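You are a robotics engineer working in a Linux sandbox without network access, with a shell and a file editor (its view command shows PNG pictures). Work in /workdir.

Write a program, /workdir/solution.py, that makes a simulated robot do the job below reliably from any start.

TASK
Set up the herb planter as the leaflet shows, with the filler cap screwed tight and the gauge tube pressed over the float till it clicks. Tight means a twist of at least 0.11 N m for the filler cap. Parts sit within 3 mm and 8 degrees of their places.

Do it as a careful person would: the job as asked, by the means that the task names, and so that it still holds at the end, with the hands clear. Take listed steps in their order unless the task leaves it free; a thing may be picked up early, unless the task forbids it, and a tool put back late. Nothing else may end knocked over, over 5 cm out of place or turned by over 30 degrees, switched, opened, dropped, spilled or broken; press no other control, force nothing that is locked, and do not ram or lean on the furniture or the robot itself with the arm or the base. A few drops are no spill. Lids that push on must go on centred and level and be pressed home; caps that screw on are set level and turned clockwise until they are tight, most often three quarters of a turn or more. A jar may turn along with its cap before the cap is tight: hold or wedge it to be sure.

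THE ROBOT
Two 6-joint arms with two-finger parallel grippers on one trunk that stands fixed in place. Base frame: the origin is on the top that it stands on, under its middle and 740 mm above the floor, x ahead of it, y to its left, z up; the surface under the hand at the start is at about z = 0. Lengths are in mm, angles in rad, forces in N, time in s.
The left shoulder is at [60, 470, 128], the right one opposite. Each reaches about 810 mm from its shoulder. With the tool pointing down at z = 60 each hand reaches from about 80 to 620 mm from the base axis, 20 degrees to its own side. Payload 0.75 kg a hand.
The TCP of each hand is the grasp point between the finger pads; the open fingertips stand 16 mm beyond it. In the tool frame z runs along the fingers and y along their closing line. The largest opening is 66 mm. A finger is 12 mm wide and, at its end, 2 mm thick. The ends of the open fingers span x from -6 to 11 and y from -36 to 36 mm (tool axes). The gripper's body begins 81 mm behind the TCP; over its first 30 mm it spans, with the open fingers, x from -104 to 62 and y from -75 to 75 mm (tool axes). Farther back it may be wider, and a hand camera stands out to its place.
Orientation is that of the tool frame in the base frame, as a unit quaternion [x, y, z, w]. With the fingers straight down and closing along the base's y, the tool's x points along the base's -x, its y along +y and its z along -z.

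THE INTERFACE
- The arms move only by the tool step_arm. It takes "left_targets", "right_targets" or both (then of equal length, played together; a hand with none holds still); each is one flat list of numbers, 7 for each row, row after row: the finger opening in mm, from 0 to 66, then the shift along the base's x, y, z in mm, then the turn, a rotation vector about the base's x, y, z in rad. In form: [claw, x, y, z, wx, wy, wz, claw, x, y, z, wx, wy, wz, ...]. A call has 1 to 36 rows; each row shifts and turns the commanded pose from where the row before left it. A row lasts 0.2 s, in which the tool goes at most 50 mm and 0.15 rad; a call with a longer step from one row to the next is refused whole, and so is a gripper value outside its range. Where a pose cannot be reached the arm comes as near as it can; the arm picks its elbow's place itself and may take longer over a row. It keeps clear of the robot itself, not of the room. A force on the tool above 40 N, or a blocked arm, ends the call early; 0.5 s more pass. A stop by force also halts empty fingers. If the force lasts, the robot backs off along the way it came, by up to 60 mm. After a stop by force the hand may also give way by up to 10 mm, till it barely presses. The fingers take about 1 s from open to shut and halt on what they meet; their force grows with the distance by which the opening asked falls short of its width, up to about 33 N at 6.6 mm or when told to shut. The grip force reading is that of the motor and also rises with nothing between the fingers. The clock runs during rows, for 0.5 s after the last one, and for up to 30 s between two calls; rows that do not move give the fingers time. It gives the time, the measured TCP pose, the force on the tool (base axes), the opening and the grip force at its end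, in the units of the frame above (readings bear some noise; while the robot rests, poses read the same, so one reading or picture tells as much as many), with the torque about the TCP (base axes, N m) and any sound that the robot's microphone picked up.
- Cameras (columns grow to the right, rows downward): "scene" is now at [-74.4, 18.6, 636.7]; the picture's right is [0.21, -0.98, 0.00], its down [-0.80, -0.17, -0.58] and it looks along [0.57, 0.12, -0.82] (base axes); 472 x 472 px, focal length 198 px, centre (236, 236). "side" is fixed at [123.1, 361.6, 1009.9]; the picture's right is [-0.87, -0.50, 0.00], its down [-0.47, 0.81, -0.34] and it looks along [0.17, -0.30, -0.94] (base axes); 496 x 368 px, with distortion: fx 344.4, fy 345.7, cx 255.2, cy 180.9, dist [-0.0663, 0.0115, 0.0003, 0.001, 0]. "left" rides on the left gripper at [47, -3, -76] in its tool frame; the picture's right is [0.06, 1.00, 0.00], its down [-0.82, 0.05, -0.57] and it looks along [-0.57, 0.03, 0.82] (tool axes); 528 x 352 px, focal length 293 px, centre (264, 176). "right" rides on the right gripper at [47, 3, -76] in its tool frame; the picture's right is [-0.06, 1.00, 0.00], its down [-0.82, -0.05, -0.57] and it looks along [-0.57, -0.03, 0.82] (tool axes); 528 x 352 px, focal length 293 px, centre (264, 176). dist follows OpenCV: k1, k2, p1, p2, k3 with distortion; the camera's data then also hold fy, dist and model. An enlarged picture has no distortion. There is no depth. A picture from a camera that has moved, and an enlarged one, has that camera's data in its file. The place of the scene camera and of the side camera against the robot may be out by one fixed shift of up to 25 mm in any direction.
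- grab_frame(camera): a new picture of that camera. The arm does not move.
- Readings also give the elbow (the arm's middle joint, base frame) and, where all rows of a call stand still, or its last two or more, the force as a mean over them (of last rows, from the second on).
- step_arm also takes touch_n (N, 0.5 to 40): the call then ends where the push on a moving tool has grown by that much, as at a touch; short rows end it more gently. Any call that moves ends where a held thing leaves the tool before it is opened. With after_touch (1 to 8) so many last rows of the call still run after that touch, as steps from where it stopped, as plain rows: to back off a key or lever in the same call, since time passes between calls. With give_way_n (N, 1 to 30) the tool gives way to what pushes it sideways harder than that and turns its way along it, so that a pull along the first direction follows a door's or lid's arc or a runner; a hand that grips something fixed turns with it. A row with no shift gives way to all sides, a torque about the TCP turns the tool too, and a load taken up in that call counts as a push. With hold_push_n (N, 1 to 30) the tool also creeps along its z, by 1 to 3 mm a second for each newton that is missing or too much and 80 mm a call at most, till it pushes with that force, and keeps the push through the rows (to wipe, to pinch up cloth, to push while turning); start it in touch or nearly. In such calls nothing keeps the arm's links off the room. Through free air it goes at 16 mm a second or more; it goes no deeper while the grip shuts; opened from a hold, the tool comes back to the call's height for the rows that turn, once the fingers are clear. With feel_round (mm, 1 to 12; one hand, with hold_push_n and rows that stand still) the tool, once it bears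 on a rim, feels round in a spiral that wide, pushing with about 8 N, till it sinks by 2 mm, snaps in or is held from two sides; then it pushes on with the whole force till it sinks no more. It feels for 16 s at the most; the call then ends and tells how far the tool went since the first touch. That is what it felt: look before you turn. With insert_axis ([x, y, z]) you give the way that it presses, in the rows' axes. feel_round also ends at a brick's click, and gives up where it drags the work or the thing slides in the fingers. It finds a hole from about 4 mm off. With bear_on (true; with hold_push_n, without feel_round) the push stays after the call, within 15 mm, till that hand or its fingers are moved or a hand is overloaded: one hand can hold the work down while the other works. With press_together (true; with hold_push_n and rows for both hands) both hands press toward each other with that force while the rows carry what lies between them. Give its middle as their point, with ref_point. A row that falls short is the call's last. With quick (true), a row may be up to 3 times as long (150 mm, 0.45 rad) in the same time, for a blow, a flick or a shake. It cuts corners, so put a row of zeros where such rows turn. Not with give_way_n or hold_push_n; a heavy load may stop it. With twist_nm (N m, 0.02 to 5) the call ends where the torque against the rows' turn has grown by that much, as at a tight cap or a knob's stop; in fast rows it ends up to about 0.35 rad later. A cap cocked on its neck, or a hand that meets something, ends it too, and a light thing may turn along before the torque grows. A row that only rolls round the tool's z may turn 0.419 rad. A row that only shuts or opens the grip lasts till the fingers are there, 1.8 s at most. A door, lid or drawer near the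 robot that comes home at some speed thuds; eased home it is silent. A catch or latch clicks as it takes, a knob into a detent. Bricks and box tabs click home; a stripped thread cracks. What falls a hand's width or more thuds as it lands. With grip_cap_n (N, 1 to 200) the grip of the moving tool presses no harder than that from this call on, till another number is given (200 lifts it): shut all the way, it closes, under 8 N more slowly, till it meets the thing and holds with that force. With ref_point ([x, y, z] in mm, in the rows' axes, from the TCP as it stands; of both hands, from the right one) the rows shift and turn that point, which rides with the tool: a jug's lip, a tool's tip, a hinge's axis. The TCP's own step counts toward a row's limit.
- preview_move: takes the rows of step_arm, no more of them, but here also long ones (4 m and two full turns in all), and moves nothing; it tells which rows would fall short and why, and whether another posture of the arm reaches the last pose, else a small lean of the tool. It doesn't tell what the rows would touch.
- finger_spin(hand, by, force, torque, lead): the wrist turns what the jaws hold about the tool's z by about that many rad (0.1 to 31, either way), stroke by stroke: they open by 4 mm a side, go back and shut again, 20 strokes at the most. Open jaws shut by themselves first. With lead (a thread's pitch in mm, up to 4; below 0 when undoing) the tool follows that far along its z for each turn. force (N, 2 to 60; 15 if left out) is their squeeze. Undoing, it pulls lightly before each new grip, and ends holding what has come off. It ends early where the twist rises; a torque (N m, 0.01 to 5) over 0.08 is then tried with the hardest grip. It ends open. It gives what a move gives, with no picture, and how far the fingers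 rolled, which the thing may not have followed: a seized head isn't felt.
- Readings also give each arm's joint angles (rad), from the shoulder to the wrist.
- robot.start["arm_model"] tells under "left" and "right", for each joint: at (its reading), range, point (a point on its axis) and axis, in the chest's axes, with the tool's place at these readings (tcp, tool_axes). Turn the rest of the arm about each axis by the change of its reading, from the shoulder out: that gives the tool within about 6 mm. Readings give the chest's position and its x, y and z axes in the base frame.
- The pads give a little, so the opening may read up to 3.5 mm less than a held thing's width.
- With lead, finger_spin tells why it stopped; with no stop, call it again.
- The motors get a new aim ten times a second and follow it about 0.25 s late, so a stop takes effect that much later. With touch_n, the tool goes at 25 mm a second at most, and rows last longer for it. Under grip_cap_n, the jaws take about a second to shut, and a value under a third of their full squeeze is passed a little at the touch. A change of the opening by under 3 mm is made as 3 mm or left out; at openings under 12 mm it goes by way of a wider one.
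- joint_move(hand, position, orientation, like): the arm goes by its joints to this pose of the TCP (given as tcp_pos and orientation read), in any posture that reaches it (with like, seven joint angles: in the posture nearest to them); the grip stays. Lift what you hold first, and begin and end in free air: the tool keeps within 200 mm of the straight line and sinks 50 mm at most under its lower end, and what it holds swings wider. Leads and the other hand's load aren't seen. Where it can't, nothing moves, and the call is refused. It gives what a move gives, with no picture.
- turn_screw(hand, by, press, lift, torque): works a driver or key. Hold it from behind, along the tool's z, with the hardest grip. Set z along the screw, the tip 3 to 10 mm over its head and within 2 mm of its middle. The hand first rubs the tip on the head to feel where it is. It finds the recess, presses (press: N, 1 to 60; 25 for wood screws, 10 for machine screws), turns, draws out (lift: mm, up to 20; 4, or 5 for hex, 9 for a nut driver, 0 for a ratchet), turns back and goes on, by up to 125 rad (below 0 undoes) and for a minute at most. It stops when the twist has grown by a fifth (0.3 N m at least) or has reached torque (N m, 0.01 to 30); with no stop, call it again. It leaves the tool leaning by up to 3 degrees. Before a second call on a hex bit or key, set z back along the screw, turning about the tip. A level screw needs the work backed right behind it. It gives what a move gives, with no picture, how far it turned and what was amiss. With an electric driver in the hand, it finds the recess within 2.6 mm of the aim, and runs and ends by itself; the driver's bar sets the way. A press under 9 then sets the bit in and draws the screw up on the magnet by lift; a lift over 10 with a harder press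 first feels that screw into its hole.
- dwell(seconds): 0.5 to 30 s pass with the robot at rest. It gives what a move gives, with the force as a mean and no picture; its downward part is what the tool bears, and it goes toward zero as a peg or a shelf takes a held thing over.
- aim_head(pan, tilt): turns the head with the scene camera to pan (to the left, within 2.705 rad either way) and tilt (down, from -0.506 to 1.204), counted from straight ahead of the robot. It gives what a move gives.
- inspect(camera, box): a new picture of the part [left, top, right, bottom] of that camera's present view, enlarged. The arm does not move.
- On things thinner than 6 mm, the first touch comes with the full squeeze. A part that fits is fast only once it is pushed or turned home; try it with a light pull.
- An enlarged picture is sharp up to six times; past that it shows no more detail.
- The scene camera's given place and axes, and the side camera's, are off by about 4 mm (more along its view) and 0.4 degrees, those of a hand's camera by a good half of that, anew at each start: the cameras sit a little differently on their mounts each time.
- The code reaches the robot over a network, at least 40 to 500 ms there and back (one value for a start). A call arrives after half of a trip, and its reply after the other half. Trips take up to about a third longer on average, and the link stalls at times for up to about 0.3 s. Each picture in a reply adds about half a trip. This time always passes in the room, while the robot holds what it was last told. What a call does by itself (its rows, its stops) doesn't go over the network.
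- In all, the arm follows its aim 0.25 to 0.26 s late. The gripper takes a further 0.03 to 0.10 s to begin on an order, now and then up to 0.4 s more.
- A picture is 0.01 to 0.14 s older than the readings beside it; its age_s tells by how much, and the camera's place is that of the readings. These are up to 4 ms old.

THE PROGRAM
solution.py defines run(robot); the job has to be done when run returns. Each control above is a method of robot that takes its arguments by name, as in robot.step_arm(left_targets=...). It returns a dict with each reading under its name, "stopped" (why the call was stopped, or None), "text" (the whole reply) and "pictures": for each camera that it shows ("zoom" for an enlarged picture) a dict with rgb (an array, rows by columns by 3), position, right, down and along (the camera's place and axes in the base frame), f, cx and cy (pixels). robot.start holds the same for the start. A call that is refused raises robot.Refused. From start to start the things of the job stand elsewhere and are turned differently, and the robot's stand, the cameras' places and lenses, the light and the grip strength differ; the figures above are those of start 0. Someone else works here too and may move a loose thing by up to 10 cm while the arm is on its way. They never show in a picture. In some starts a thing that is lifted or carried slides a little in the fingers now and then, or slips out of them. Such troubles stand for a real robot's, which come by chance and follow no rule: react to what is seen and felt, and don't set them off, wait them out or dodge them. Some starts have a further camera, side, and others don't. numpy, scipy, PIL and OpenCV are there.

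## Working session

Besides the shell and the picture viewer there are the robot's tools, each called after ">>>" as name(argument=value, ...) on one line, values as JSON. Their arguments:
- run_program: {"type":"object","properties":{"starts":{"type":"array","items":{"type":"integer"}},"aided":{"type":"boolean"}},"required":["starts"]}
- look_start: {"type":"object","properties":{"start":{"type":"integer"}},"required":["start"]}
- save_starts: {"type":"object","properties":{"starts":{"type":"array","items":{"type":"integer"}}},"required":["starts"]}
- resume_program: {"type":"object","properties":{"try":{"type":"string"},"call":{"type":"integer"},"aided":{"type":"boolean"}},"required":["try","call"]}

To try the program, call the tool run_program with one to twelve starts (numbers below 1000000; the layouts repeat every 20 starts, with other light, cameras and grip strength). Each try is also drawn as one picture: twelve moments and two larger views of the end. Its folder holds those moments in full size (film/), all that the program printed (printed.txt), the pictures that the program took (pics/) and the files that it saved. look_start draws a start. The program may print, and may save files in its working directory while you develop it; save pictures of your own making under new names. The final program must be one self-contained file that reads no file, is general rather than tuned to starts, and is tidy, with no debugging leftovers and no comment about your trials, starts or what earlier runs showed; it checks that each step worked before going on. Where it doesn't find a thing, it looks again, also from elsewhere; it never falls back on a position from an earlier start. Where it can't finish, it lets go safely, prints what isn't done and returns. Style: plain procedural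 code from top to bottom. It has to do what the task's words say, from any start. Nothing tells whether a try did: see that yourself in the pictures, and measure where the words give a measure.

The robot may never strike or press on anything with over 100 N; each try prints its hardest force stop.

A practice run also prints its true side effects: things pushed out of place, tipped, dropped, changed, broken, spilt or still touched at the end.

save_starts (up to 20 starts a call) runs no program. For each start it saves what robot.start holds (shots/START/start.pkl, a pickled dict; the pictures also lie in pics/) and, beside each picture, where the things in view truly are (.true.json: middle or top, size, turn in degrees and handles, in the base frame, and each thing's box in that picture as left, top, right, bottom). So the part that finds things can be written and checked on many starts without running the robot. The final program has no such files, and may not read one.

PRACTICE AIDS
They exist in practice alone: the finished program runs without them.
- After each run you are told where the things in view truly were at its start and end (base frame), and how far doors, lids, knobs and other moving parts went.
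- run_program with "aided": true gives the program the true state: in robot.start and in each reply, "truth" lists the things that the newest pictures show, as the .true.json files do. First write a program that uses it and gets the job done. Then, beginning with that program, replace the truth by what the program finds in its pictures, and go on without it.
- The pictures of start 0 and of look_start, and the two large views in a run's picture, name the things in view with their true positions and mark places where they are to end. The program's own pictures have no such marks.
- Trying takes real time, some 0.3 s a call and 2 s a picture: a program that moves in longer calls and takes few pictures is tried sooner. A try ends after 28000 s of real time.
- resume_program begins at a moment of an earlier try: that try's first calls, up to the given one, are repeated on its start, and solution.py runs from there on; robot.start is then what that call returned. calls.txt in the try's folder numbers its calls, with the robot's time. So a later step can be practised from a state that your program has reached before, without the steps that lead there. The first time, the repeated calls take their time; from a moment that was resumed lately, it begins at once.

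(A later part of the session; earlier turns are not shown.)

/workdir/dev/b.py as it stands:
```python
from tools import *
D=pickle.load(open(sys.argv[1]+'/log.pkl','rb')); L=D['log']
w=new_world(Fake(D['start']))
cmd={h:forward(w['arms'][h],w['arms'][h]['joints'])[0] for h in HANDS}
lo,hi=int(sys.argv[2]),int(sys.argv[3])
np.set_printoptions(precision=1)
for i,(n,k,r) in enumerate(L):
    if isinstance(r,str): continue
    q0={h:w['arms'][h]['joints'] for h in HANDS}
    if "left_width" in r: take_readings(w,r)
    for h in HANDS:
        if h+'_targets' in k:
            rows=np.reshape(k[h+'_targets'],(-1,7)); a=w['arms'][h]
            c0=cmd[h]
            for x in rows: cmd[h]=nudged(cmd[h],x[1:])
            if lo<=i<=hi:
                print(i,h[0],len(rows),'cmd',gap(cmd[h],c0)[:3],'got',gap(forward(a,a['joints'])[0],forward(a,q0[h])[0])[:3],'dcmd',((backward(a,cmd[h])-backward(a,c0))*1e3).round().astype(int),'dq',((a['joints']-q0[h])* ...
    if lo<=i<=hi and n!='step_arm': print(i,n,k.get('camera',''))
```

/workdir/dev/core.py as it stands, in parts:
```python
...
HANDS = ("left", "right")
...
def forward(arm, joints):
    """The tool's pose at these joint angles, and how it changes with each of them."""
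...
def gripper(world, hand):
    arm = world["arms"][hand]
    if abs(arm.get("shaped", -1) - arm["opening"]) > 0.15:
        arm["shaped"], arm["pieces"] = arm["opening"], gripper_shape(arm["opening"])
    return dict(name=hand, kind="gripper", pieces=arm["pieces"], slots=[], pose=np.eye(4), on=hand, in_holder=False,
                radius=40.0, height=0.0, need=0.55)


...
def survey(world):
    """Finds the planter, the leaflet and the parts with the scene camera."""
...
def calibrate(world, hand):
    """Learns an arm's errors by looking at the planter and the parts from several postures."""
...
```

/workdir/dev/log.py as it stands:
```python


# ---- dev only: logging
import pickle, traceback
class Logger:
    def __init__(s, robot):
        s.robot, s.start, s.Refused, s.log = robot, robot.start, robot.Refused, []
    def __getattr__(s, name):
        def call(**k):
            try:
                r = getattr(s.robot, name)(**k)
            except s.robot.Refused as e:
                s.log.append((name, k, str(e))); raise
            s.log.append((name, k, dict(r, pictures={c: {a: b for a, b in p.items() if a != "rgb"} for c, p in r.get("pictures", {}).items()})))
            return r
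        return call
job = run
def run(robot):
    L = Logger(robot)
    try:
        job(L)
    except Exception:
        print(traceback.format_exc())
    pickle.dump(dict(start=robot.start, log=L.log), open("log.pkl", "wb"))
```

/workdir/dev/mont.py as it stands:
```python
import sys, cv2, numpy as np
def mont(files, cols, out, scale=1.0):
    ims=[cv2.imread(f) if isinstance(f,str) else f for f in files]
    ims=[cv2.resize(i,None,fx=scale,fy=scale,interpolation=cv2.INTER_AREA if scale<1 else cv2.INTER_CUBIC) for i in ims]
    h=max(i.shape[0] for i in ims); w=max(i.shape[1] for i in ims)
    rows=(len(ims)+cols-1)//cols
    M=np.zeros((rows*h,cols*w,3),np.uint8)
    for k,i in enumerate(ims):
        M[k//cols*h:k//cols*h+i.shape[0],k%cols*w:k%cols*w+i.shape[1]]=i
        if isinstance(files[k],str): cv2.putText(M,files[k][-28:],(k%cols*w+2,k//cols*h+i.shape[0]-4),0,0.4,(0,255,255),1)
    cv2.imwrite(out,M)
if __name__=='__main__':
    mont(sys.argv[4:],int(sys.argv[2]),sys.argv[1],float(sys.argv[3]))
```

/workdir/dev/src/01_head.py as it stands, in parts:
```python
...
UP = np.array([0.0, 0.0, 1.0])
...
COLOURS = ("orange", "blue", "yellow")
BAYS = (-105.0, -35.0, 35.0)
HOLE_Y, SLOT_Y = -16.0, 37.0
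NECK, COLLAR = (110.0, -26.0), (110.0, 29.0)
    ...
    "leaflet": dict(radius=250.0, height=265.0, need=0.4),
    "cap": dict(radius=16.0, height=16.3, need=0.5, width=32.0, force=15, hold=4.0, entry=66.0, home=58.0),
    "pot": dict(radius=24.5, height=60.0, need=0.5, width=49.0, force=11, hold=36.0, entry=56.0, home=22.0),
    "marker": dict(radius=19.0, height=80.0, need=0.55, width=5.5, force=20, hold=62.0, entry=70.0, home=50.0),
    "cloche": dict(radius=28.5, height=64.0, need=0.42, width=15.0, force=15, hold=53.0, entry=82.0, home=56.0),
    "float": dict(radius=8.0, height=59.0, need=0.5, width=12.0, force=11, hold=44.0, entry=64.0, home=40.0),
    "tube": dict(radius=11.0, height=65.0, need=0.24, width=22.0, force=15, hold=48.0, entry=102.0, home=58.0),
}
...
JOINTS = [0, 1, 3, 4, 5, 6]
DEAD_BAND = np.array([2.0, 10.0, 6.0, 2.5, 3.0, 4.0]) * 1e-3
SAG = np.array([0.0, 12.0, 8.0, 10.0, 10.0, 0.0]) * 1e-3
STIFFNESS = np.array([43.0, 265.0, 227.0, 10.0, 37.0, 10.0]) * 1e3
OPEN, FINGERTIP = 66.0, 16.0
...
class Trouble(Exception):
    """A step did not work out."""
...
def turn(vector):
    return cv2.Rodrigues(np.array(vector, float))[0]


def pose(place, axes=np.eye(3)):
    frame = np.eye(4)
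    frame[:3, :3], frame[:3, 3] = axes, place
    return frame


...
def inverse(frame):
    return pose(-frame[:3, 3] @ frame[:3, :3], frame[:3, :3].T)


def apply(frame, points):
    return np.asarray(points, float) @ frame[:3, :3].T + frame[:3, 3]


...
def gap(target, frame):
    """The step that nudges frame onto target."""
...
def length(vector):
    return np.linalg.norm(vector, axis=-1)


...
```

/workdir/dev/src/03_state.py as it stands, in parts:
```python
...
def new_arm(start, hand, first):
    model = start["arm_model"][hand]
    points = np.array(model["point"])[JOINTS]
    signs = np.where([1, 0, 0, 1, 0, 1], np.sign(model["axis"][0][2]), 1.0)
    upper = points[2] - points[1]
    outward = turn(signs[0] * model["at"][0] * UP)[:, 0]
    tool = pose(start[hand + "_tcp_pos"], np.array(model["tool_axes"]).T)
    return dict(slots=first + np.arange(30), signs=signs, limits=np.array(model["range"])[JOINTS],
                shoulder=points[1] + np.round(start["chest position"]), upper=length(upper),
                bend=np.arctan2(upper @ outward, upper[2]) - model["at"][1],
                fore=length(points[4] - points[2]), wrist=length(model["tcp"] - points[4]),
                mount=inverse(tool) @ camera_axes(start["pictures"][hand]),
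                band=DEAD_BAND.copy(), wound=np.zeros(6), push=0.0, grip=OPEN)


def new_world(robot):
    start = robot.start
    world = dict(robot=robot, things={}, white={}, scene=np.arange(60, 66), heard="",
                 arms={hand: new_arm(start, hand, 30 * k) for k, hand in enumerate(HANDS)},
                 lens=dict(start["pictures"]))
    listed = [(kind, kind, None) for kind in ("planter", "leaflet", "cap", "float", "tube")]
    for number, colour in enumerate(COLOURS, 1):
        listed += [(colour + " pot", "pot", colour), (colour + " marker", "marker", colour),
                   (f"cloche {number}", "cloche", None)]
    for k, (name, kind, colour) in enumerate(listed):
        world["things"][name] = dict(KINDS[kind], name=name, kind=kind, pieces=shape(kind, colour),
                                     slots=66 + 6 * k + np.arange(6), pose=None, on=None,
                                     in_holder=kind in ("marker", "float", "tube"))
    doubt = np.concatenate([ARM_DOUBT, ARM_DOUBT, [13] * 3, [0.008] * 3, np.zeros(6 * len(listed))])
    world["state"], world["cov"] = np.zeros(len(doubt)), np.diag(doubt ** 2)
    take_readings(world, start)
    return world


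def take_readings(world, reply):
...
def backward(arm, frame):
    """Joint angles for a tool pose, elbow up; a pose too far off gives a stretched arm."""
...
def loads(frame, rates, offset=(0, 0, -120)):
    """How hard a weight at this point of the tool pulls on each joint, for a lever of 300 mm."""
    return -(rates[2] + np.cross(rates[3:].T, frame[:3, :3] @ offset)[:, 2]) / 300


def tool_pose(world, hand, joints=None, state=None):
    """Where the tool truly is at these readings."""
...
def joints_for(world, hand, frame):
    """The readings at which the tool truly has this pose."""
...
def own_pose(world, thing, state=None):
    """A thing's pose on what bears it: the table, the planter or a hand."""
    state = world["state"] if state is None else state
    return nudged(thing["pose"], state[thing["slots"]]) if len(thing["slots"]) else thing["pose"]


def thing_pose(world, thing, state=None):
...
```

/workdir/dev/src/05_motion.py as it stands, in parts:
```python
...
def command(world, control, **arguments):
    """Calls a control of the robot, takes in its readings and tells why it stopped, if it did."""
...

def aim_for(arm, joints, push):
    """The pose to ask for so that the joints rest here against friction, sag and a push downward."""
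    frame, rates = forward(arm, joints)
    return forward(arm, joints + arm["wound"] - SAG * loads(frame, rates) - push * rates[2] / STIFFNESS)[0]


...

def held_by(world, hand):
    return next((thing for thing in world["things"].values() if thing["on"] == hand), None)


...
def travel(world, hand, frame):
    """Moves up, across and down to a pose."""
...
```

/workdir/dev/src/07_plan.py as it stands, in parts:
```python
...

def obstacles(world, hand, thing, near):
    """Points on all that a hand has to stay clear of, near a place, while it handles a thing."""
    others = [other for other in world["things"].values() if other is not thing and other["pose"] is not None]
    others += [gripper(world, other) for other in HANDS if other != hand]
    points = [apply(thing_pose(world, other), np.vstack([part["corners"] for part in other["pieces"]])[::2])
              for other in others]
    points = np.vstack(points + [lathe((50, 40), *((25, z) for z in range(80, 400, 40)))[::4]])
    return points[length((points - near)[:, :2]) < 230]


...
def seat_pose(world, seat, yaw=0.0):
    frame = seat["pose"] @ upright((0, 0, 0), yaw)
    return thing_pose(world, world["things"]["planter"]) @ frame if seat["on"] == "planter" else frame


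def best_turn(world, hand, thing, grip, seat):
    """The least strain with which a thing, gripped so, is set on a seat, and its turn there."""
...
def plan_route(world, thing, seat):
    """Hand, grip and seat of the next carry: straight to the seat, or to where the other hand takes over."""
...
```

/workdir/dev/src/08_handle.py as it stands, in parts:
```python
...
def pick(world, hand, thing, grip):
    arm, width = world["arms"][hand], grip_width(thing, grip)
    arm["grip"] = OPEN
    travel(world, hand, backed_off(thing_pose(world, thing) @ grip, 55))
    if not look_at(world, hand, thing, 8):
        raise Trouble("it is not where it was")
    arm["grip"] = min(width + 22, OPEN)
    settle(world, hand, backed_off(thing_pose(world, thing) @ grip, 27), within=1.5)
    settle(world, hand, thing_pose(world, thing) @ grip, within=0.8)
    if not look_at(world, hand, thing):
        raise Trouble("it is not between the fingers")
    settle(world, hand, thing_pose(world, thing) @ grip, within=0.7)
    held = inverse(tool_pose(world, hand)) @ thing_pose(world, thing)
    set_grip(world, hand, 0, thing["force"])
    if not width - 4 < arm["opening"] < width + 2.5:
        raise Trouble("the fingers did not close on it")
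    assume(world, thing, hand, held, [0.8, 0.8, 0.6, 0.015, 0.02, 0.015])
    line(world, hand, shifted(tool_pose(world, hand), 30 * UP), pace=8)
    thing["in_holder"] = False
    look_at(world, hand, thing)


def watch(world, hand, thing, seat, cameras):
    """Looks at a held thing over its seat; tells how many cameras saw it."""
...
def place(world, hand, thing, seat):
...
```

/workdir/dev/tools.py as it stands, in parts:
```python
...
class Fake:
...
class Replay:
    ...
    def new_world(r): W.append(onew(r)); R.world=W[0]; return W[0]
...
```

```bash
cd /workdir && python3 -c "import matplotlib; print(matplotlib.__version__)"; cat > dev/plot.py <<'E'
import numpy as np, cv2
def panel(series,w=320,h=240,title='',lines=True):
    im=np.full((h,w,3),255,'u1'); P=np.vstack([np.c_[x,y] for x,y,_ in series]); lo,hi=P.min(0),P.max(0)+1e-9
    for x,y,c in series:
        u=((np.c_[x,y]-lo)/(hi-lo)*[w-16,-(h-36)]+[8,h-8]).astype('i4')
        if lines: cv2.polylines(im,[u],False,c,1,cv2.LINE_AA)
        for p in u: cv2.circle(im,tuple(int(v) for v in p),2,c,-1)
    cv2.putText(im,'%s x %.3g..%.3g y %.3g..%.3g'%(title,lo[0],hi[0],lo[1],hi[1]),(3,14),0,.4,(0,0,0),1); cv2.rectangle(im,(0,0),(w-1,h-1),(180,180,180)); return im
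E
cat > dev/a.py <<'E'
from tools import *
from plot import panel
ims=[]
for s in (12,14,3):
    R=pickle.load(open(f'runs/011_start{s}/rec.pkl','rb'))
    for h in HANDS:
        c=np.array([r[2][h][0] for r in R])*1e3; q=np.array([r[2][h][1] for r in R])*1e3; tag=np.array([r[0] for r in R]); t=np.array([r[1] for r in R])
        m=tag=='stair'
        for j in range(6): ims.append(panel([(c[m,j]-c[0,j],(c-q)[m,j],(200,0,0))],300,170,f'{s}{h[0]} j{j}'))
        if s==12 and h=='left':
            for i in np.where(~m)[0]: print(tag[i],t[i],(c[i]-c[0]).round()[0],(c[i]-q[i]).round(1))
mont(ims,6,'/tmp/m.png')
E
python3 dev/a.py
```

```text
start 4.9 0.0 [ -2.   -5.4 -14.3   2.6  -3.4   4. ]
start 10.5 0.0 [ -2.   -5.4 -14.3   2.6  -3.4   4. ]
step 11.4 40.0 [ 1.6 -7.3 -6.   7.8 -8.2  7. ]
step 12.5 40.0 [ 1.9 -8.4 -5.   6.  -8.7  7. ]
step 13.7 40.0 [ 1.9 -8.4 -5.   6.  -8.7  7. ]
step 15.3 40.0 [ 1.9 -8.4 -5.   6.  -8.7  7. ]
step 18.0 40.0 [ 1.9 -8.4 -5.   6.  -8.7  7. ]
step 24.6 40.0 [ 1.9 -8.4 -5.   6.  -8.7  7. ]
step 25.5 -20.0 [  1.4 -26.7   1.3   1.7  -7.3  -2. ]
step 26.6 -20.0 [  1.7 -26.4  -0.    1.9  -7.    2. ]
step 27.8 -20.0 [  1.7 -26.4  -0.    1.9  -7.    2. ]
step 29.4 -20.0 [  1.7 -26.4  -0.    1.9  -7.    2. ]
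step 32.0 -20.0 [  1.7 -26.4  -0.    1.9  -7.    2. ]
step 38.7 -20.0 [  1.7 -26.4  -0.    1.9  -7.    2. ]
step 39.5 -8.0 [  2.  -14.3 -12.1  10.6  -0.    3. ]
step 40.7 -8.0 [  2.  -14.9  -9.1  10.6  -2.5   1. ]
step 41.8 -8.0 [  2.  -14.9  -9.1  10.6  -2.5   1. ]
step 43.5 -8.0 [  2.  -14.9  -9.1  10.6  -2.5   1. ]
step 46.1 -8.0 [  2.  -14.9  -9.1  10.6  -2.5   1. ]
step 52.8 -8.0 [  2.  -14.9  -9.1  10.6  -2.5   1. ]
step 53.6 4.0 [ 1.9 -9.7 -9.   6.5 -0.6  3. ]
step 54.7 4.0 [ 2.  -9.7 -8.3  4.6 -2.   1. ]
step 55.9 4.0 [ 2.  -9.7 -8.3  4.6 -2.   1. ]
step 57.5 4.0 [ 2.  -9.7 -8.3  4.6 -2.   1. ]
step 60.2 4.0 [ 2.  -9.7 -8.3  4.6 -2.   1. ]
step 66.8 4.0 [ 2.  -9.7 -8.3  4.6 -2.   1. ]
step 67.9 16.0 [  0.7 -10.   -8.5   6.9  -1.    1. ]
step 69.0 16.0 [  0.7 -13.5  -4.8   6.9  -4.5   1. ]
step 70.2 16.0 [  0.7 -13.5  -4.8   6.9  -4.5   1. ]
step 71.8 16.0 [  0.7 -13.5  -4.8   6.9  -4.5   1. ]
step 74.4 16.0 [  0.7 -13.5  -4.8   6.9  -4.5   1. ]
step 81.1 16.0 [  0.7 -13.5  -4.8   6.9  -4.5   1. ]
jump 162.7 72.0 [  2.2  -7.6 -13.5   6.6   0.8   3. ]
dither 165.5 72.0 [  0.3 -22.3  -3.6   2.7  -1.9   1. ]
dither 168.2 72.0 [  0.3 -22.3  -3.6   2.7  -1.9   1. ]
jump 169.4 32.0 [ -2.9 -29.   -3.9  -0.4  -2.3  -1. ]
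dither 172.3 32.0 [ -0.1 -24.   -3.7  -0.   -4.2  -2. ]
dither 174.9 32.0 [ -0.1 -24.   -3.7  -0.   -4.2  -2. ]
jump 176.2 72.0 [ -2.4 -13.4  -5.5   7.9  -2.5   3. ]
dither 179.0 72.0 [ -1.4 -16.6  -4.8   4.9  -0.5  -2. ]
dither 181.7 72.0 [ -1.4 -16.6  -4.8   4.9  -0.5  -2. ]
jump 182.9 32.0 [  2.4 -36.1   8.9  -4.3 -11.4   1. ]
dither 185.8 32.0 [  1.  -22.1  -5.5   0.   -0.7  -1. ]
dither 188.4 32.0 [  1.  -22.1  -5.5   0.   -0.7  -1. ]Traceback (most recent call last):
  File "<string>", line 1, in <module>
    import matplotlib; print(matplotlib.__version__)
    ^^^^^^^^^^^^^^^^^
ModuleNotFoundError: No module named 'matplotlib'
```

View /tmp/m.png

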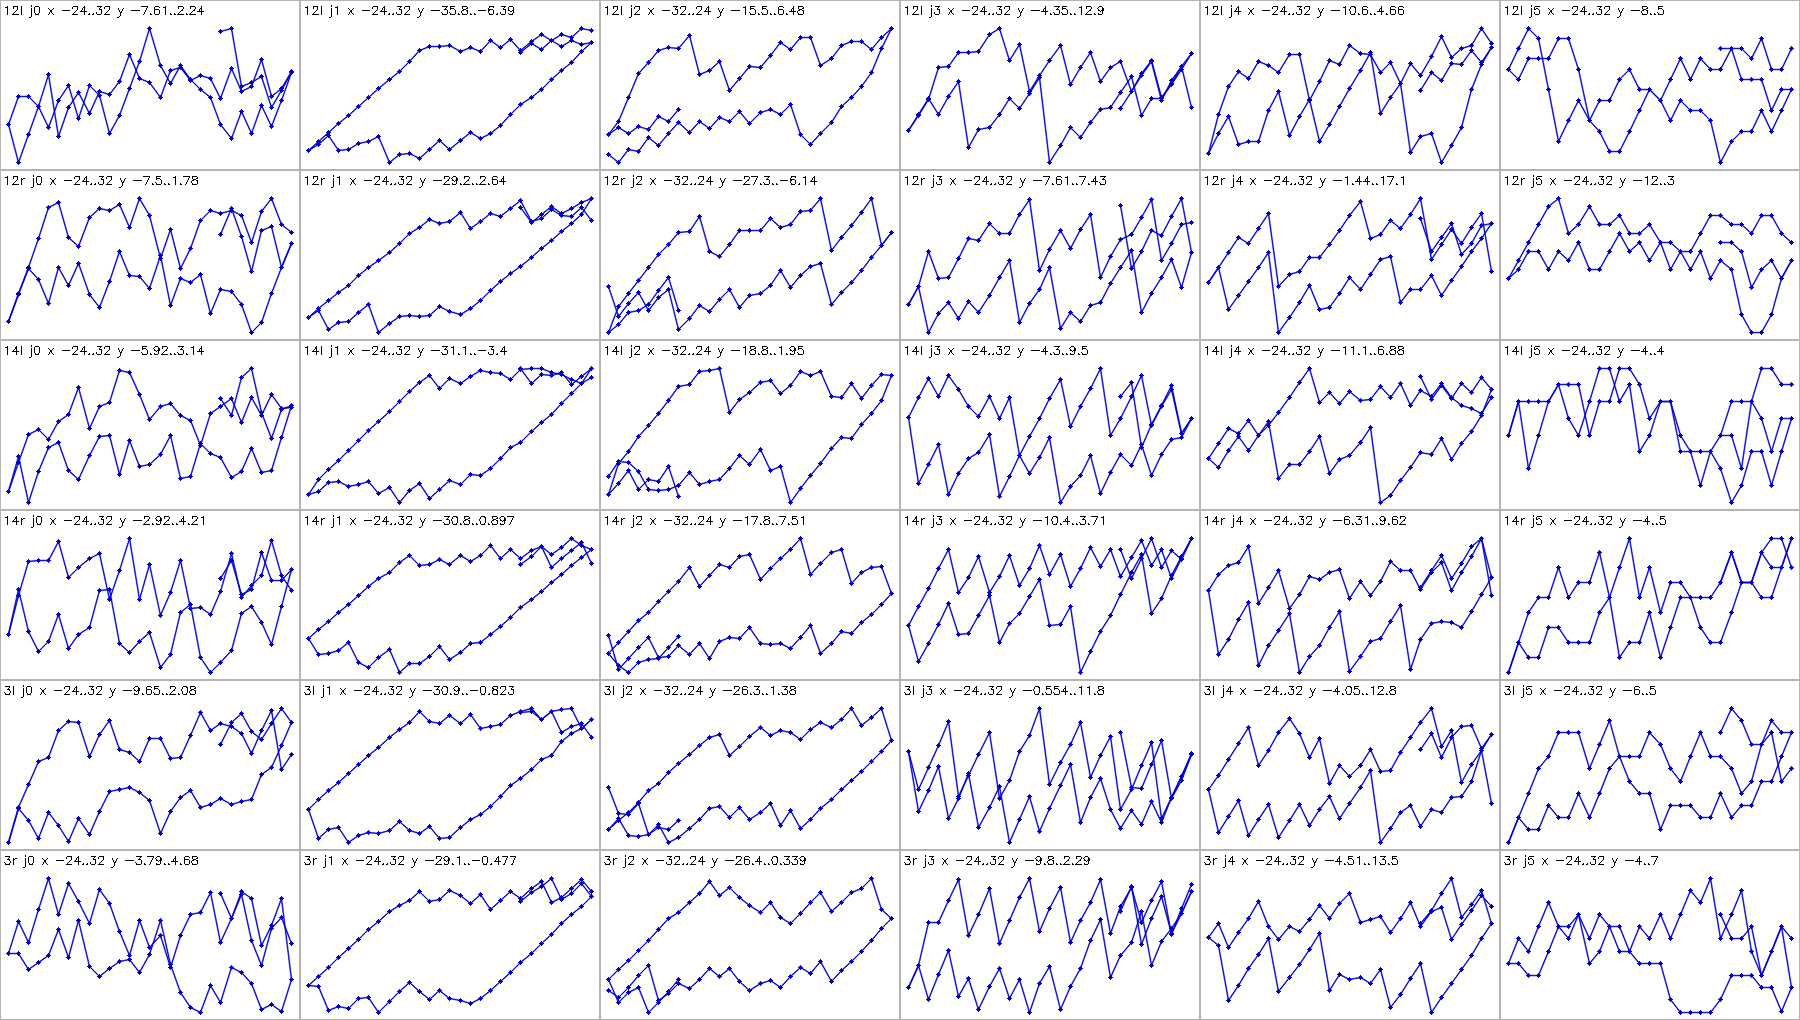

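```bash
cd /workdir
cat > dev/a.py <<'E'
from tools import *
from plot import panel
ims=[]
for s in (12,14,3):
    R=pickle.load(open(f'runs/011_start{s}/rec.pkl','rb')); w=new_world(Fake(pickle.load(open(f'runs/011_start{s}/log.pkl','rb'))['start']))
    for h in HANDS:
        c=np.array([r[2][h][0] for r in R]); q=np.array([r[2][h][1] for r in R]); tag=np.array([r[0] for r in R]); F=np.array([r[2][h][2] for r in R])
        tau=np.array([-forward(w['arms'][h],a)[1].T@(f*[1e-3,1e-3,1e-3,1,1,1]) for a,f in zip(q,F)])
        m=tag=='stair'
        print(s,h,[ '%.0f(%.2f)'%(np.polyfit((c-q)[m,j],tau[m,j],1)[0],np.corrcoef((c-q)[m,j],tau[m,j])[0,1]) for j in range(6)], tau[m].std(0))
        if s!=14:
          for j in range(6): ims.append(panel([(1e3*(c[m,j]-c[0,j]),tau[m,j],(200,0,0))],300,170,f'{s}{h[0]} j{j}'))
mont(ims,6,'/tmp/m.png')
E
python3 dev/a.py; python3 dev/b.py runs/010_start12 340 356 | cut -c1-220
```

```text
12 left ['-0(-0.00)', '-7(-0.50)', '96(0.84)', '4(0.35)', '-65(-0.61)', '-1(-0.11)'] [0.08 0.15 0.72 0.04 0.42 0.02]
12 right ['9(0.26)', '-4(-0.26)', '104(0.85)', '5(0.43)', '-66(-0.67)', '2(0.26)'] [0.08 0.16 0.7  0.05 0.42 0.02]
14 left ['8(0.23)', '-9(-0.55)', '100(0.93)', '6(0.39)', '-78(-0.80)', '-0(-0.02)'] [0.08 0.16 0.73 0.05 0.43 0.02]
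14 right ['9(0.18)', '-7(-0.56)', '94(0.92)', '6(0.43)', '-73(-0.68)', '2(0.27)'] [0.1  0.13 0.75 0.05 0.45 0.02]
3 left ['4(0.17)', '-11(-0.68)', '87(0.94)', '6(0.33)', '-74(-0.69)', '2(0.29)'] [0.08 0.17 0.78 0.05 0.48 0.02]
3 right ['2(0.07)', '-13(-0.71)', '100(0.93)', '8(0.58)', '-75(-0.70)', '2(0.33)'] [0.08 0.18 0.84 0.05 0.48 0.02]
340 r 1 cmd [0. 0. 0.] got [-0.1  0.  -0.2] dcmd [0 0 0 0 0 0] dq [0 0 0 0 0 0] lag [   -4     0    75    -9   -71 -2543] F [ 2  4 11] 
341 r 4 cmd [-1.8 -1.5 -6.7] got [-0.3 -0.5  0. ] dcmd [ 0 10  4  4  5  0] dq [ 0 -2  3  0  0 -2] lag [   -4    12    76    -6   -65 -2542] F [ 1  2 13] 
342 r 4 cmd [-1.3 -0.2 -7.1] got [ 0.5  0.1 -0. ] dcmd [ 0 15 -4  5  7  6] dq [-2  3 -6  3  5  4] lag [   -3    24    78    -4   -64 -2540] F [ 2  0 16] 
343 r 4 cmd [-6.4 -1.6  0.9] got [-1.7 -3.5  0.4] dcmd [  8 -14  20  -1   1  -7] dq [ -1 -13  20   0  -3  -2] lag [    7    22    79    -5   -59 -2544] F [ 4  4 18] 
344 r 4 cmd [ -0.7   2.7 -21.1] got [ 1.1  3.  -3. ] dcmd [  3  52 -22   3   8  -1] dq [  1  16 -17   0   4  -7] lag [    8    59    73    -1   -54 -2538] F [ 2  1 26] 
345 r 4 cmd [-2.5 -1.   6.2] got [-0.2 -0.3 -0.2] dcmd [  2 -18  10   3   2  12] dq [0 0 0 0 2 2] lag [   10    41    84     2   -54 -2528] F [ 6  5 26] 
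346 r 4 cmd [14.  12.4 51.8] got [1.3 3.3 3.6] dcmd [  2 -74 -29 -29 -44   9] dq [  6  -3  -4 -14 -12  23] lag [    5   -30    58   -13   -86 -2543] F [ 0  0 -1] 
347 r 1 cmd [0. 0. 0.] got [0.4 2.  0.7] dcmd [0 0 0 0 0 0] dq [ 2  1 -2 -2 -7  0] lag [    3   -31    60   -11   -79 -2543] F [2 2 0] 
348 r 6 cmd [ -6.9 -10.7  48.2] got [-6.  -8.8 42.3] dcmd [  0 -59 -65   1 132  -1] dq [  0 -41 -75   0 131   0] lag [    3   -49    70   -10   -78 -2543] F [ 1  1 -1] 
349 r 1 cmd [0. 0. 0.] got [ 0.3 -0.3  1.1] dcmd [0 0 0 0 0 0] dq [ 0 -2  0 -3  0  0] lag [    2   -47    70    -7   -79 -2543] F [ 1  2 -1] 
350 inspect right
351 inspect left
352 r 12 cmd [ -37.9 -304.3   59.4] got [ -35.9 -303.1   77.3] dcmd [-821 -728  779  526  115 4770] dq [ -805  -755   781   499    94 -1461] lag [ -14  -20   68   20  -58 3687] F [3 0 1] 
```

View /tmp/m.png

```text
The path /tmp/m.png does not exist. Please provide a valid path.
```

```bash
cd /workdir && python3 - <<'E'
import re
p='dev/src/01_head.py'; s=open(p).read()
s=s.replace('entry=66.0, home=58.0','entry=66.0, home=57.0').replace('entry=70.0, home=50.0','entry=70.0, home=56.0').replace('entry=64.0, home=40.0','entry=64.0, home=44.5').replace('entry=102.0, home=58.0','entry=105.0, home=57.0')
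s=s.replace('[2.0, 10.0, 6.0, 2.5, 3.0, 4.0]','[1.5, 11.0, 6.0, 2.5, 3.5, 2.0]').replace('[43.0, 265.0, 227.0, 10.0, 37.0, 10.0]','[43.0, 265.0, 227.0, 78.0, 37.0, 10.0]').replace('width=5.5, force=20','width=5.5, force=200')
open(p,'w').write(s)
p='dev/src/03_state.py'; s=open(p).read()
s=s.replace('band=DEAD_BAND.copy(), wound=np.zeros(6), push=0.0, grip=OPEN)','wound=np.zeros(6), push=np.zeros(3), grip=OPEN)')
s=s.replace('''    take_readings(world, start)
    return world''','''    take_readings(world, start)
    for arm in world["arms"].values():
        arm["goal"] = arm["joints"]
    return world''')
open(p,'w').write(s)
p='dev/src/05_motion.py'; s=open(p).read()
a=s.index('def aim_for'); b=s.index('def held_by')
s=s[:a]+'''def aim_for(arm):
    """The pose to ask for so that the joints rest at their goal against friction, sag and the tool's push."""
    frame, rates = forward(arm, arm["goal"])
    return forward(arm, arm["goal"] + arm["wound"] - SAG * loads(frame, rates) + arm["push"] @ rates[:3] / STIFFNESS)[0]


def drive(world, hand, path, push=(0, 0, 0), **options):
    """Takes the joints along a path, a row for each point, and pushes with a force or one for each point."""
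    arm, rows = world["arms"][hand], []
    for joints, force in zip(path, np.broadcast_to(push, (len(path), 3))):
        before = aim_for(arm)
        moving = np.abs(joints - arm["goal"]) > 0.0008
        arm["wound"] = np.where(moving, DEAD_BAND * np.sign(joints - arm["goal"]), arm["wound"])
        arm["goal"], arm["push"] = np.where(moving, joints, arm["goal"]), force
        step = gap(aim_for(arm), before)
        parts = int(max(length(step[:3]) / 49, length(step[3:]) / 0.148)) + 1
        rows += [[arm["grip"], *(step / parts)]] * parts
    rows += [[arm["grip"], 0, 0, 0, 0, 0, 0]] * 2
    for first in range(0, len(rows), 36):
        stopped = command(world, "step_arm", **{hand + "_targets": np.ravel(rows[first:first + 36]).tolist()}, **options)
        if stopped:
            let_be(arm)
            return stopped
    return None


def let_be(arm):
    """Takes the arm's present posture as its goal."""
    arm["goal"], arm["wound"], arm["push"] = arm["joints"], np.zeros(6), np.zeros(3)


def joint_room(arm, joints):
    """How far the joints are from their limits and the elbow from being stretched."""
    return min((joints - arm["limits"][:, 0]).min(), (arm["limits"][:, 1] - joints).min(),
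               joints[2] - arm["bend"] - 0.3, joints[4] - 0.2)


def line(world, hand, frame, pace=36.0, trust=1.0, **options):
    """Moves the tool straight to a pose, by up to pace mm a row, with a soft start and end.
    The share trust of what it then falls short is taken for the arm's lasting lag."""
    arm = world["arms"][hand]
    first, last = arm["goal"], joints_for(world, hand, frame)
    if joint_room(arm, last) < -0.05:
        raise Trouble(f"the {hand} hand does not reach there")
    begin, end = forward(arm, first)[0], forward(arm, last)[0]
    step = gap(end, begin)
    count = int(max(length(step[:3]) / pace, length(step[3:]) / 0.125, np.abs(last - first).max() / 0.14)) + 2
    speeds = np.minimum(np.minimum(np.arange(1, count + 1) / 2, np.arange(count, 0, -1) / 3), 1)
    path = [backward(arm, pose(begin[:3, 3] + share * step[:3], forward(arm, first + share * (last - first))[0][:3, :3]))
            for share in np.cumsum(speeds) / speeds.sum()]
    stopped = drive(world, hand, path, **options)
    if stopped:
        raise Trouble(stopped)
    arm["goal"] = arm["goal"] + trust * (arm["joints"] - arm["goal"])


def settle(world, hand, frame, point=(0, 0, FINGERTIP), within=1.0):
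    """Corrects the tool in free air till a point of it is in place."""
    for _ in range(4):
        here = tool_pose(world, hand)
        if length((apply(frame, point) - apply(here, point)) * [1, 1, 0.6]) < within and length(gap(frame, here)[3:]) < 0.02:
            break
        line(world, hand, frame, pace=10, trust=0.5)


def set_grip(world, hand, opening, force=200):
    arm = world["arms"][hand]
    arm["grip"] = float(min(opening, OPEN))
    drive(world, hand, [arm["goal"]], arm["push"], grip_cap_n=force)


'''+s[b:]
open(p,'w').write(s)
p='dev/src/07_plan.py'; s=open(p).read()
s=s.replace('''    others += [gripper(world, other) for other in HANDS if other != hand]\n''','').replace('def obstacles(world, hand, thing, near)','def obstacles(world, thing, near)').replace('obstacles(world, hand, thing','obstacles(world, thing')
open(p,'w').write(s)
p='dev/src/08_handle.py'; s=open(p).read()
s=s.replace('within=0.8)','within=1.5)').replace('within=0.7)','within=1.2)').replace('27), within=1.5','27), within=2.5')
open(p,'w').write(s)
E
cat > dev/t4.py <<'E'


def seat_of(thing):
    k = thing["kind"]; first, *rest = thing["name"].split()
    xy = NECK if k == "cap" else COLLAR if k in ("float", "tube") else (BAYS[int(rest[0]) - 1], HOLE_Y) if k == "cloche" else (BAYS[COLOURS.index(first)], SLOT_Y if k == "marker" else HOLE_Y)
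    return dict(on="planter", holder=False, pose=pose([*xy, thing["home"]]))
def run(robot):
    world = new_world(robot); T = world["things"]
    survey(world)
    calibrate(world, "left")
    thing = T["blue marker"]
    hand, grip, seat = plan_route(world, thing, seat_of(thing)); arm = world["arms"][hand]
    pick(world, hand, thing, grip)
    cost, yaw = best_turn(world, hand, thing, inverse(own_pose(world, thing)), seat)
    print("tilt %.2f" % np.arccos(-grip[2, 2]), "w", arm["opening"])
    def at(x, y, z, tilt=(0, 0, 0)):
        return seat_pose(world, seat, yaw) @ pose((x, y, z + 14), turn(tilt)) @ inverse(own_pose(world, thing))
    def where():
        return apply(inverse(seat_pose(world, seat, yaw)), thing_pose(world, thing)[:3, 3]) - 14 * UP
    def follow(frames, push):
        return drive(world, hand, [joints_for(world, hand, f) for f in frames], np.array(push) @ seat_pose(world, seat, yaw)[:3, :3].T)
    travel(world, hand, at(0, 0, 14))
    watch(world, hand, thing, seat, ["scene", hand])
    F = lambda v: ",".join("%.1f" % x for x in v)
    tested = False
    for trial in range(12):
        kind = trial % 3
        settle(world, hand, at(0, 0, 9), own_pose(world, thing)[:3, 3], 2)
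        if not watch(world, hand, thing, seat, [hand]): print("lost"); break
        held = own_pose(world, thing)
        if kind == 1:
            s = np.sign(apply(inverse(seat_pose(world, seat, yaw)), arm["shoulder"]))[:2]
            tilt = 0.15 * np.array([-s[1], s[0], 0]); back = -s * [4.5, 2.6]
            line(world, hand, at(*back, 6, tilt), pace=10, trust=0.5)
            line(world, hand, at(*back, -1, tilt), pace=3, trust=0); first = where()
            u = np.linspace(0, 1, 7)[1:]
            follow([at(*back * (1 - a), -1, tilt) for a in u] + [at(0, 0, -1, tilt)] * 2 + [at(0, 0, -1 - 4 * a, tilt * (1 - a)) for a in u],
                   [np.r_[s, -1.5] * a for a in u] + [np.r_[s, -1.5]] * 8)
        else:
            line(world, hand, at(0, 0, 5), pace=10, trust=0.5)
            line(world, hand, at(0, 0, -1.5), pace=3, trust=0); first = where()
            if kind == 0:
                u = np.arange(1, 33); r = 3.5 * np.minimum(u / 24, (32 - u) / 6)
                follow([at(a * np.cos(b), a * np.sin(b), -1.5) for a, b in zip(r, u * np.pi / 4)], (0, 0, -2))
            else:
                command(world, "step_arm", **{hand + "_targets": [0.0] * 7}, hold_push_n=4, feel_round=5, insert_axis=[0, 0, -1]); let_be(arm)
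                if trial == 2: print([l[:200] for l in world["reply"]["text"].split("\n") if not l.startswith(("left", "right", "chest", "head", "time"))])
        watch(world, hand, thing, seat, [hand]); second = where()
        if second[2] < -2:
            line(world, hand, at(0, 0, -15), pace=3, trust=0)
        g = gap(own_pose(world, thing), held)
        print("SLF"[kind], F(first), ">", F(second), "> %.1f" % where()[2], "slip %.1f %.1f" % (length(g[:3]), np.degrees(length(g[3:]))))
        if where()[2] < -11 and not tested and trial > 5:
            tested = True
            for f in ((1.5, 0, 0), (-1.5, 0, 0), (0, 1.5, 0), (0, -1.5, 0), (0, 0, 0)):
                drive(world, hand, [arm["goal"]] * 2, f); print(" F", F(world["reply"][hand + "_mean force"]), end="")
            print()
        line(world, hand, at(0, 0, 12), pace=6)
    print("planter", thing_pose(world, T["planter"])[:2, 3].round(1))
E
dev/build.sh dev/t4.py dev/log.py
```

```text
(no output)
```

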